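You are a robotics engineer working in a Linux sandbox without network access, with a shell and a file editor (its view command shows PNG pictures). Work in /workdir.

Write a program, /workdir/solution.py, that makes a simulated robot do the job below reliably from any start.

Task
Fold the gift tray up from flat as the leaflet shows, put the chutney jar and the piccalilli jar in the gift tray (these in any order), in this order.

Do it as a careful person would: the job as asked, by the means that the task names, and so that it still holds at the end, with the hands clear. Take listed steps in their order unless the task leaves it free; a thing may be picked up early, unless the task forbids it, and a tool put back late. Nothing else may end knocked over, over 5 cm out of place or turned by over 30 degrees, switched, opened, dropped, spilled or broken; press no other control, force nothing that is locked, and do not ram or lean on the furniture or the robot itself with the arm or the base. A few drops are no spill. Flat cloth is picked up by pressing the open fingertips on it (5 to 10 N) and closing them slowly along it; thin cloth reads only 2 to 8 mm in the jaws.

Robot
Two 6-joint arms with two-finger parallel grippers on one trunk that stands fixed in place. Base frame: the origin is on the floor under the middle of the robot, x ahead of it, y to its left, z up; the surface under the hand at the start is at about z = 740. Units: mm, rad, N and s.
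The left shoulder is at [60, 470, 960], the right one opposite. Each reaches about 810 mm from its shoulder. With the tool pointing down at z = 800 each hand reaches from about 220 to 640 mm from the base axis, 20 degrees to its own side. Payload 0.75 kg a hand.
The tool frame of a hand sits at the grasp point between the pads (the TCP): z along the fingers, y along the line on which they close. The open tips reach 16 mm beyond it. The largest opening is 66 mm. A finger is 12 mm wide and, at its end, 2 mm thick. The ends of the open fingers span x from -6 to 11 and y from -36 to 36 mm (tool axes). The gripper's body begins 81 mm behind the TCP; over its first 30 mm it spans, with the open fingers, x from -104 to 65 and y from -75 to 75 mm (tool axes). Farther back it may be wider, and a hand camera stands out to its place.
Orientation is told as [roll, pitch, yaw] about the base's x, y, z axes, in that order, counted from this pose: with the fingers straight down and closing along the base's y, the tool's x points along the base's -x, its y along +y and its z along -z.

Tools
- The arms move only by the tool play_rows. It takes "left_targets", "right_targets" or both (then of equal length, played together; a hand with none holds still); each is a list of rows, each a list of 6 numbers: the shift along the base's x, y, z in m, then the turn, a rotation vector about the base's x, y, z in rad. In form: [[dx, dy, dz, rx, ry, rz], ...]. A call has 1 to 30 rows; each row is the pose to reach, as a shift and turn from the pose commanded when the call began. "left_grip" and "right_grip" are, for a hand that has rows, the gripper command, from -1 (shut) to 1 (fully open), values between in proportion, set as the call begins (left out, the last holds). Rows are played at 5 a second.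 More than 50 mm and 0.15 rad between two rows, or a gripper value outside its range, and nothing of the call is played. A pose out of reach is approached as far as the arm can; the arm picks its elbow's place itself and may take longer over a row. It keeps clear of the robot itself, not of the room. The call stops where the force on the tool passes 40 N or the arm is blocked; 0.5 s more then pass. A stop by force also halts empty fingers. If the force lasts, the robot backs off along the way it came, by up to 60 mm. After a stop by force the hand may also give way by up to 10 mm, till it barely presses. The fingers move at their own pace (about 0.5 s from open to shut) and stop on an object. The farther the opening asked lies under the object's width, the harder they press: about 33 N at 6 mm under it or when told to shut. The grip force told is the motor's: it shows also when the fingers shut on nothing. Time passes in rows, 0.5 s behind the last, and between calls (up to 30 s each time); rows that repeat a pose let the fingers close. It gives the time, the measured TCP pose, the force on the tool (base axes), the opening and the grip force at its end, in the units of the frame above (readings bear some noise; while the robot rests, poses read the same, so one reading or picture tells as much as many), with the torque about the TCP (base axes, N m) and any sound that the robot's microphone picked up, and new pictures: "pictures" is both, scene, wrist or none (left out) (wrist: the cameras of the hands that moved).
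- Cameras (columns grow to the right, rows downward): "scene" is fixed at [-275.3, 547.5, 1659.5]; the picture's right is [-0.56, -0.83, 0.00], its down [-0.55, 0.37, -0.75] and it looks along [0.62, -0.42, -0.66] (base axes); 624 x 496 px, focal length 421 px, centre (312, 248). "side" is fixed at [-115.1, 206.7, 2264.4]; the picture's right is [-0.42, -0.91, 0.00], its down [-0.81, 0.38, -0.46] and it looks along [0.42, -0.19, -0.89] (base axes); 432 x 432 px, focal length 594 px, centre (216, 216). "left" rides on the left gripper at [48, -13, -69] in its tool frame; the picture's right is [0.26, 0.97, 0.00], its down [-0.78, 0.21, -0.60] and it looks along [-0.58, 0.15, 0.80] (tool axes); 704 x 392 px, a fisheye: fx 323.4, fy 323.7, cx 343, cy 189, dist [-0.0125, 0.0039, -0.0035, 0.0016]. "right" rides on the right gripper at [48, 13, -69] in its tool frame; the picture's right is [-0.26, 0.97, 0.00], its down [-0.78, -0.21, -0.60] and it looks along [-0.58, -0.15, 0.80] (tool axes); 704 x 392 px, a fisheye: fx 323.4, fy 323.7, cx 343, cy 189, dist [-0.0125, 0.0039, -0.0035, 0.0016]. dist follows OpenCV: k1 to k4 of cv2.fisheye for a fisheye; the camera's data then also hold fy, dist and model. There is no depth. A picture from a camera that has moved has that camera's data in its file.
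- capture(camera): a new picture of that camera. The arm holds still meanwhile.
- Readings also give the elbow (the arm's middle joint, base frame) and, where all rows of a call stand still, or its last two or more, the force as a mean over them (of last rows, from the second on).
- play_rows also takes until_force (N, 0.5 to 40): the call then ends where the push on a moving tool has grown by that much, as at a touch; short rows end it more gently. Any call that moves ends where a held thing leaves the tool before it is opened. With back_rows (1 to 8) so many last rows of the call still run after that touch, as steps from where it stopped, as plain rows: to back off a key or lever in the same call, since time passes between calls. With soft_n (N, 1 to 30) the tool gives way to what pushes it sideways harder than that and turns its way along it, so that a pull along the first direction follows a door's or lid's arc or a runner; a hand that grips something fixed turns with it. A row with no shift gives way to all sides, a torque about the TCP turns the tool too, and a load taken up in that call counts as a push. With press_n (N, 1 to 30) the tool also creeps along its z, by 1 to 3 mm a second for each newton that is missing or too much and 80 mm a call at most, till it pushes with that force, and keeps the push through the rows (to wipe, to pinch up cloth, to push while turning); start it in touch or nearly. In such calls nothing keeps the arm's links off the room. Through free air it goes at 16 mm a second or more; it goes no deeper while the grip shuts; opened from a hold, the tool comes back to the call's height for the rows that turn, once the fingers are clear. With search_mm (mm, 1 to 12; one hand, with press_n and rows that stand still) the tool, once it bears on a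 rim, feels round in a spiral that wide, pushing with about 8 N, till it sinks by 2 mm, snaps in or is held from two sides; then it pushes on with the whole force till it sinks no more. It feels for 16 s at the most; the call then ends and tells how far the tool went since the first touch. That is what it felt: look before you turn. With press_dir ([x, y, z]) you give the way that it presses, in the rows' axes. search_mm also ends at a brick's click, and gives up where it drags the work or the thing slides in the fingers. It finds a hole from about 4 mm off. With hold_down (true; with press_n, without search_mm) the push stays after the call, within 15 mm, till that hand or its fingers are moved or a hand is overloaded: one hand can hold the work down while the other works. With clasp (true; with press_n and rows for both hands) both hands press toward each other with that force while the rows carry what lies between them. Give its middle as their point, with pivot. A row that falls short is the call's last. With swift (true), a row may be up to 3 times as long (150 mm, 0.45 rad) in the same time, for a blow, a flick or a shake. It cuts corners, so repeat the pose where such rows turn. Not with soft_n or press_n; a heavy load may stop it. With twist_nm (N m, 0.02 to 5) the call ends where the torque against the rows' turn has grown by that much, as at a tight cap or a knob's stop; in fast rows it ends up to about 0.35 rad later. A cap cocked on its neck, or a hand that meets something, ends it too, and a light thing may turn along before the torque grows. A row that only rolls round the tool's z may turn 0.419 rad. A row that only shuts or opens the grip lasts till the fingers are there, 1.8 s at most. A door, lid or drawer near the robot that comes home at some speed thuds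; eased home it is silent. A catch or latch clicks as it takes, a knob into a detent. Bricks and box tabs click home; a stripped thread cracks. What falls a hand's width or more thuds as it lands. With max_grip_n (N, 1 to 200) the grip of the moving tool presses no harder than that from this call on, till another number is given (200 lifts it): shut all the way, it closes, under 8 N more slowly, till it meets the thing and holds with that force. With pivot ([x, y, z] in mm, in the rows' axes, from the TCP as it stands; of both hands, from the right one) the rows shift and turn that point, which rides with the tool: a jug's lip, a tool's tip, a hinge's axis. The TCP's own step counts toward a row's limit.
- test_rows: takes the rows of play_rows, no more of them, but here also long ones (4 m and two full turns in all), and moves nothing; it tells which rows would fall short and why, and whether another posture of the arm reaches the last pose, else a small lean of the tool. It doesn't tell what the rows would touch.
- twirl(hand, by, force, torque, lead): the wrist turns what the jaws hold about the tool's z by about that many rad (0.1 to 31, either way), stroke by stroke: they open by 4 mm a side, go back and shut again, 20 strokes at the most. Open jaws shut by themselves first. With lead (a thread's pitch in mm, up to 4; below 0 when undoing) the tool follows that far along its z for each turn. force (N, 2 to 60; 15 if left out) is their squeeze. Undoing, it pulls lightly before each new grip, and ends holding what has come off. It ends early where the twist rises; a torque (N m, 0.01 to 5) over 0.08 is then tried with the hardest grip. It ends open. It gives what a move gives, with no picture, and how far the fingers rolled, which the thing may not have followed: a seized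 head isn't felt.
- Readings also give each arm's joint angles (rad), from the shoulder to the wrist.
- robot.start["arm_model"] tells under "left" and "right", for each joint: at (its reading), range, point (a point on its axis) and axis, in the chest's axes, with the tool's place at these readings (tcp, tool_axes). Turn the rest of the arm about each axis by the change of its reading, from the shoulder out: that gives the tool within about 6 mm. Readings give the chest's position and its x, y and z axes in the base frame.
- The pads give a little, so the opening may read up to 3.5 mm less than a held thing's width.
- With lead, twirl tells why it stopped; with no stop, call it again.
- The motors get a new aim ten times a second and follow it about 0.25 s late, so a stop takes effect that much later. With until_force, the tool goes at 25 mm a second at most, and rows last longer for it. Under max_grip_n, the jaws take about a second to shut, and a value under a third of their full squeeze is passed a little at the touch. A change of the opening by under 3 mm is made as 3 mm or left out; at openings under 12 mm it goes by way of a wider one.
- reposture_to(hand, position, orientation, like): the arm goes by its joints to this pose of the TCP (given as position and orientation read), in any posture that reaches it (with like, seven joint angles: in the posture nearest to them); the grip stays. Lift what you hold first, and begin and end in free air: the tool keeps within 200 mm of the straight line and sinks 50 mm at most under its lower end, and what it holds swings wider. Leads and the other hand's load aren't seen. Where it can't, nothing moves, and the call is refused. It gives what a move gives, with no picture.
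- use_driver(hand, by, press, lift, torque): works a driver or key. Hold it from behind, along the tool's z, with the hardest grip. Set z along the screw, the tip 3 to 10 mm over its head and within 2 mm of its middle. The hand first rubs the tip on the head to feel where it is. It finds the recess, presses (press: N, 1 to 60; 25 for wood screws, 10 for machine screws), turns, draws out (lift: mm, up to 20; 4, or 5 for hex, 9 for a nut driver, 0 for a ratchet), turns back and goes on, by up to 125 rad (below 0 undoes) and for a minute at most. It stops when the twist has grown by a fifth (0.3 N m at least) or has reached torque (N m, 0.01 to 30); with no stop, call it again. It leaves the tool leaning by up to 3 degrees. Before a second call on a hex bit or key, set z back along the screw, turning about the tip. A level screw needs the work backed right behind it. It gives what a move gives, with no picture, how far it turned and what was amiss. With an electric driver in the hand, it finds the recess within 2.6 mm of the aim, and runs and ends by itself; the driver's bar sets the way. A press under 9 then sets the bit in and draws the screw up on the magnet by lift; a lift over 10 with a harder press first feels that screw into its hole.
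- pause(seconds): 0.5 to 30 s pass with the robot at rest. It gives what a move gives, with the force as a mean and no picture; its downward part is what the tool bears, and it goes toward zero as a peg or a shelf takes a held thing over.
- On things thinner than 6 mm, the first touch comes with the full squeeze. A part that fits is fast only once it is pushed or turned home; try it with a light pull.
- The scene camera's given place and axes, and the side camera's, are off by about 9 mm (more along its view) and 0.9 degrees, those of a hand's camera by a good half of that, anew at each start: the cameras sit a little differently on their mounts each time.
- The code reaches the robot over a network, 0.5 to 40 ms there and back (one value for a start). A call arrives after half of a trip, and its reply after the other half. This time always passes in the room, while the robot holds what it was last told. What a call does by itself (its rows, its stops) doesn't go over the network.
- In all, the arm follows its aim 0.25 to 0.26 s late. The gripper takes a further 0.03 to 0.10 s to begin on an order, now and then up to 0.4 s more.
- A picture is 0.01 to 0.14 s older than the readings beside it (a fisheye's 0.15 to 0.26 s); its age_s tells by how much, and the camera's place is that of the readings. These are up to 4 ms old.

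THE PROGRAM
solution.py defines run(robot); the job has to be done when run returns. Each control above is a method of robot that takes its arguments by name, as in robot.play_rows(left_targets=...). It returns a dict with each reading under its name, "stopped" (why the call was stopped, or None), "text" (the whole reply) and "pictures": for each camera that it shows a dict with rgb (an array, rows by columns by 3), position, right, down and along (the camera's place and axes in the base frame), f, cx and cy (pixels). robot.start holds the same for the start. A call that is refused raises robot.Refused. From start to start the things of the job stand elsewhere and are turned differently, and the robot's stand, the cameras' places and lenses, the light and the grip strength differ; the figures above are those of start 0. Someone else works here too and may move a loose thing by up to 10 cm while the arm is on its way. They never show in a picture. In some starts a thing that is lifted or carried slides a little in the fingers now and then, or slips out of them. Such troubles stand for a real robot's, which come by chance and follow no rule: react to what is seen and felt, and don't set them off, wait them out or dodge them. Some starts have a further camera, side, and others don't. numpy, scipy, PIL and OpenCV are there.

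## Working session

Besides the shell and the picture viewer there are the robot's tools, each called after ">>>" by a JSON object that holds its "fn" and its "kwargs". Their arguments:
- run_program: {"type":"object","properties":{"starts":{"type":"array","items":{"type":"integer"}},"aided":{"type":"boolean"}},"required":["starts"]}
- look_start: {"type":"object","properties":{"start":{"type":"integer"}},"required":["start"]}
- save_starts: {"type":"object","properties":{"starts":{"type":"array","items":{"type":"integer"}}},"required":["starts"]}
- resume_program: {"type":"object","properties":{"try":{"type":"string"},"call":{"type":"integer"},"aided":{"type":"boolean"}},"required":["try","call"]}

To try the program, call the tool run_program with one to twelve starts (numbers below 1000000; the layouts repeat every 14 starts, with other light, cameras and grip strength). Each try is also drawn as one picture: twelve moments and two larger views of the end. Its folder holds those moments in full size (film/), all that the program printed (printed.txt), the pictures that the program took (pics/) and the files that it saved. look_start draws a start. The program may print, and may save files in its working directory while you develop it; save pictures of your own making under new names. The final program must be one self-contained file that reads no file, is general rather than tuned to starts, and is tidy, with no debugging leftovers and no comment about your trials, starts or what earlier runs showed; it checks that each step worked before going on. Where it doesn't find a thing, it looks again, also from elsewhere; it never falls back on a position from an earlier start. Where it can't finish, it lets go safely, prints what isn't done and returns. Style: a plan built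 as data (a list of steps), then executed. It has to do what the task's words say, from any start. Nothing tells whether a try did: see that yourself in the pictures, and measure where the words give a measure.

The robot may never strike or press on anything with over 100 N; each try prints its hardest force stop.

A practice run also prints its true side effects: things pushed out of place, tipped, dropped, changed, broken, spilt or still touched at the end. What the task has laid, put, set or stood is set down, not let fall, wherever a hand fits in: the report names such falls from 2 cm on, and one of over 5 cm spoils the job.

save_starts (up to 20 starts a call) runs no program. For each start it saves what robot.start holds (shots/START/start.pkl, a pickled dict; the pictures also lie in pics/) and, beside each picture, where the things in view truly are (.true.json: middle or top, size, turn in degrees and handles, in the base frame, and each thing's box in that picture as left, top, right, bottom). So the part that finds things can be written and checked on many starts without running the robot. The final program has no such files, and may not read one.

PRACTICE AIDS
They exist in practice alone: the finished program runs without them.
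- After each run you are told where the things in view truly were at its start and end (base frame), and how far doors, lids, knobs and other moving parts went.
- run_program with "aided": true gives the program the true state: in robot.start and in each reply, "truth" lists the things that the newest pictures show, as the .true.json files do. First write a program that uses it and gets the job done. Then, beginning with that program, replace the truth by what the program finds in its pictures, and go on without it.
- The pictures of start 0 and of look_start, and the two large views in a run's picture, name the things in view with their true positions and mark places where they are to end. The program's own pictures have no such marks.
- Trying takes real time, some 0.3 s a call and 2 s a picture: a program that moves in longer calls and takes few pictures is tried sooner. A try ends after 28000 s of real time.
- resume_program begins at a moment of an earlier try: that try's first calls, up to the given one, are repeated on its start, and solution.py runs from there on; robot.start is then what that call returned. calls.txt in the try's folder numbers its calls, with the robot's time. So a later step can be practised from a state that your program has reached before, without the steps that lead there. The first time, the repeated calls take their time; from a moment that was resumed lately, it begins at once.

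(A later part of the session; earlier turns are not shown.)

View /workdir/view/a.png

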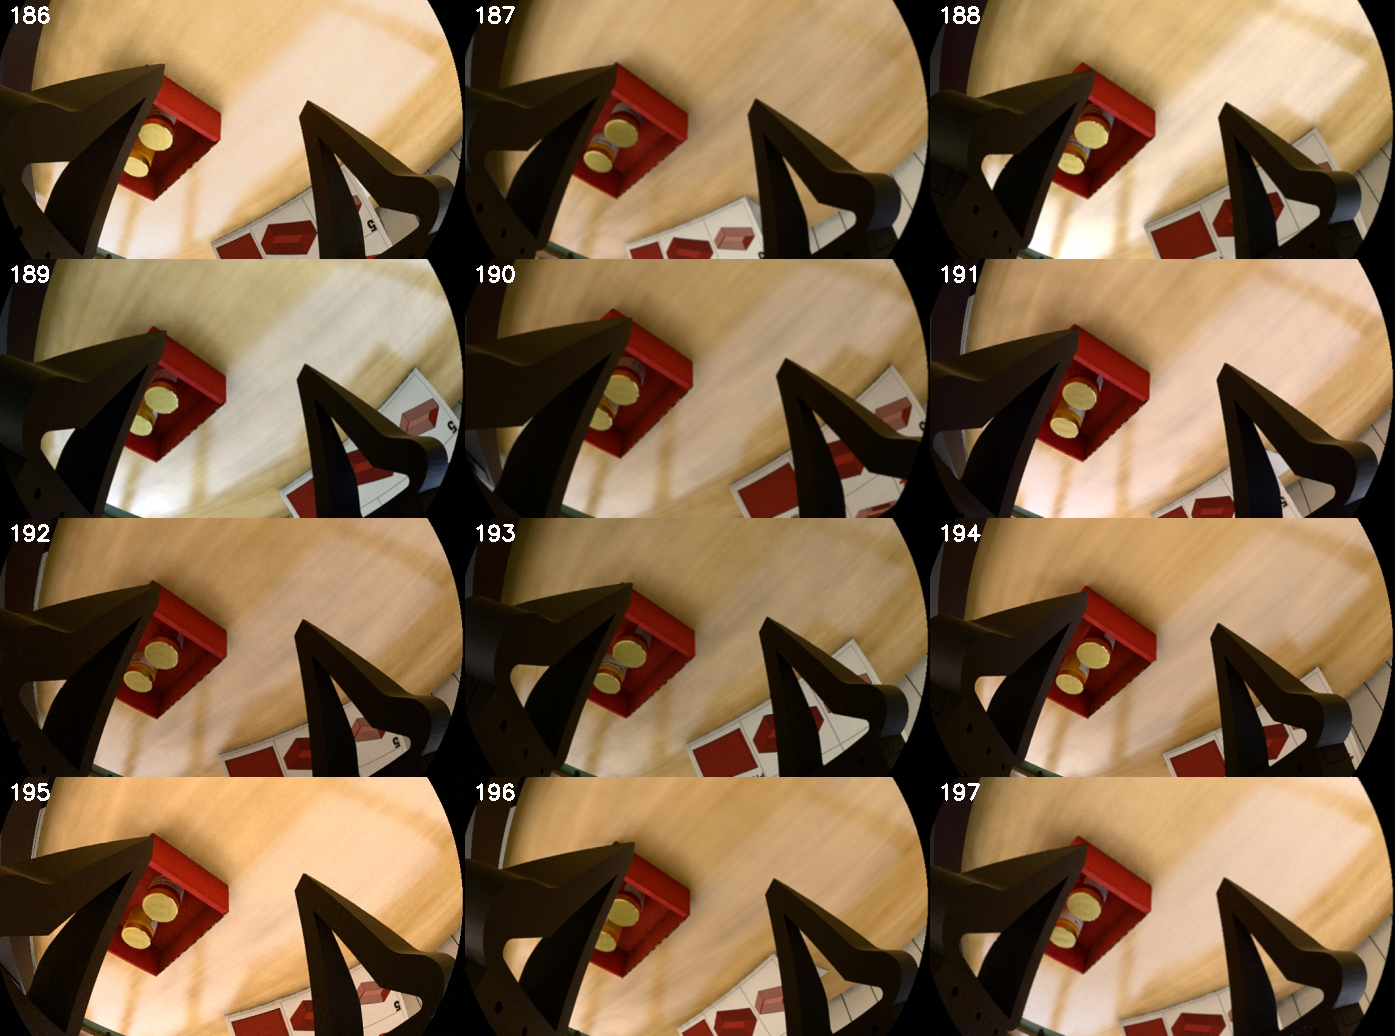

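```bash
cd /workdir; for d in runs/0[3-6]*; do if [ -f $d/solution.py ] && ! grep -q "pickle" $d/solution.py; then echo "$d: $(tail -1 $d/printed.txt | cut -c1-70)"; fi; done > /tmp/clean.txt; wc -l < /tmp/clean.txt; cut -c6-8 /tmp/clean.txt | sort | uniq -c; grep -v "holds both jars" /tmp/clean.txt
```

```text
99
     12 037
     12 043
     12 049
      1 050
      1 051
      1 052
     12 054
     12 059
     12 061
     12 065
     12 066
runs/037_start111: Not done: roll over and lock the end on the right; roll over and lock 
runs/043_start120: Not done: roll over and lock the end on the right; roll over and lock 
runs/049_start126: Not done: clear the left jar out of the way; clear the right jar out o
runs/050_start126: scene {'name': 'chutney jar', 'centre': [673.0, 307.0, 762.0], 'size':
runs/051_start126: scene {'name': 'chutney jar', 'centre': [676.0, 302.0, 770.0], 'size':
runs/052_start126: scene {'name': 'chutney jar', 'centre': [674.0, 292.0, 762.0], 'size':
runs/054_start146: Not done: lift the edge of the long wall on the right; raise the long 
runs/061_start164: Not done: clear the left jar out of the way; clear the right jar out o
```

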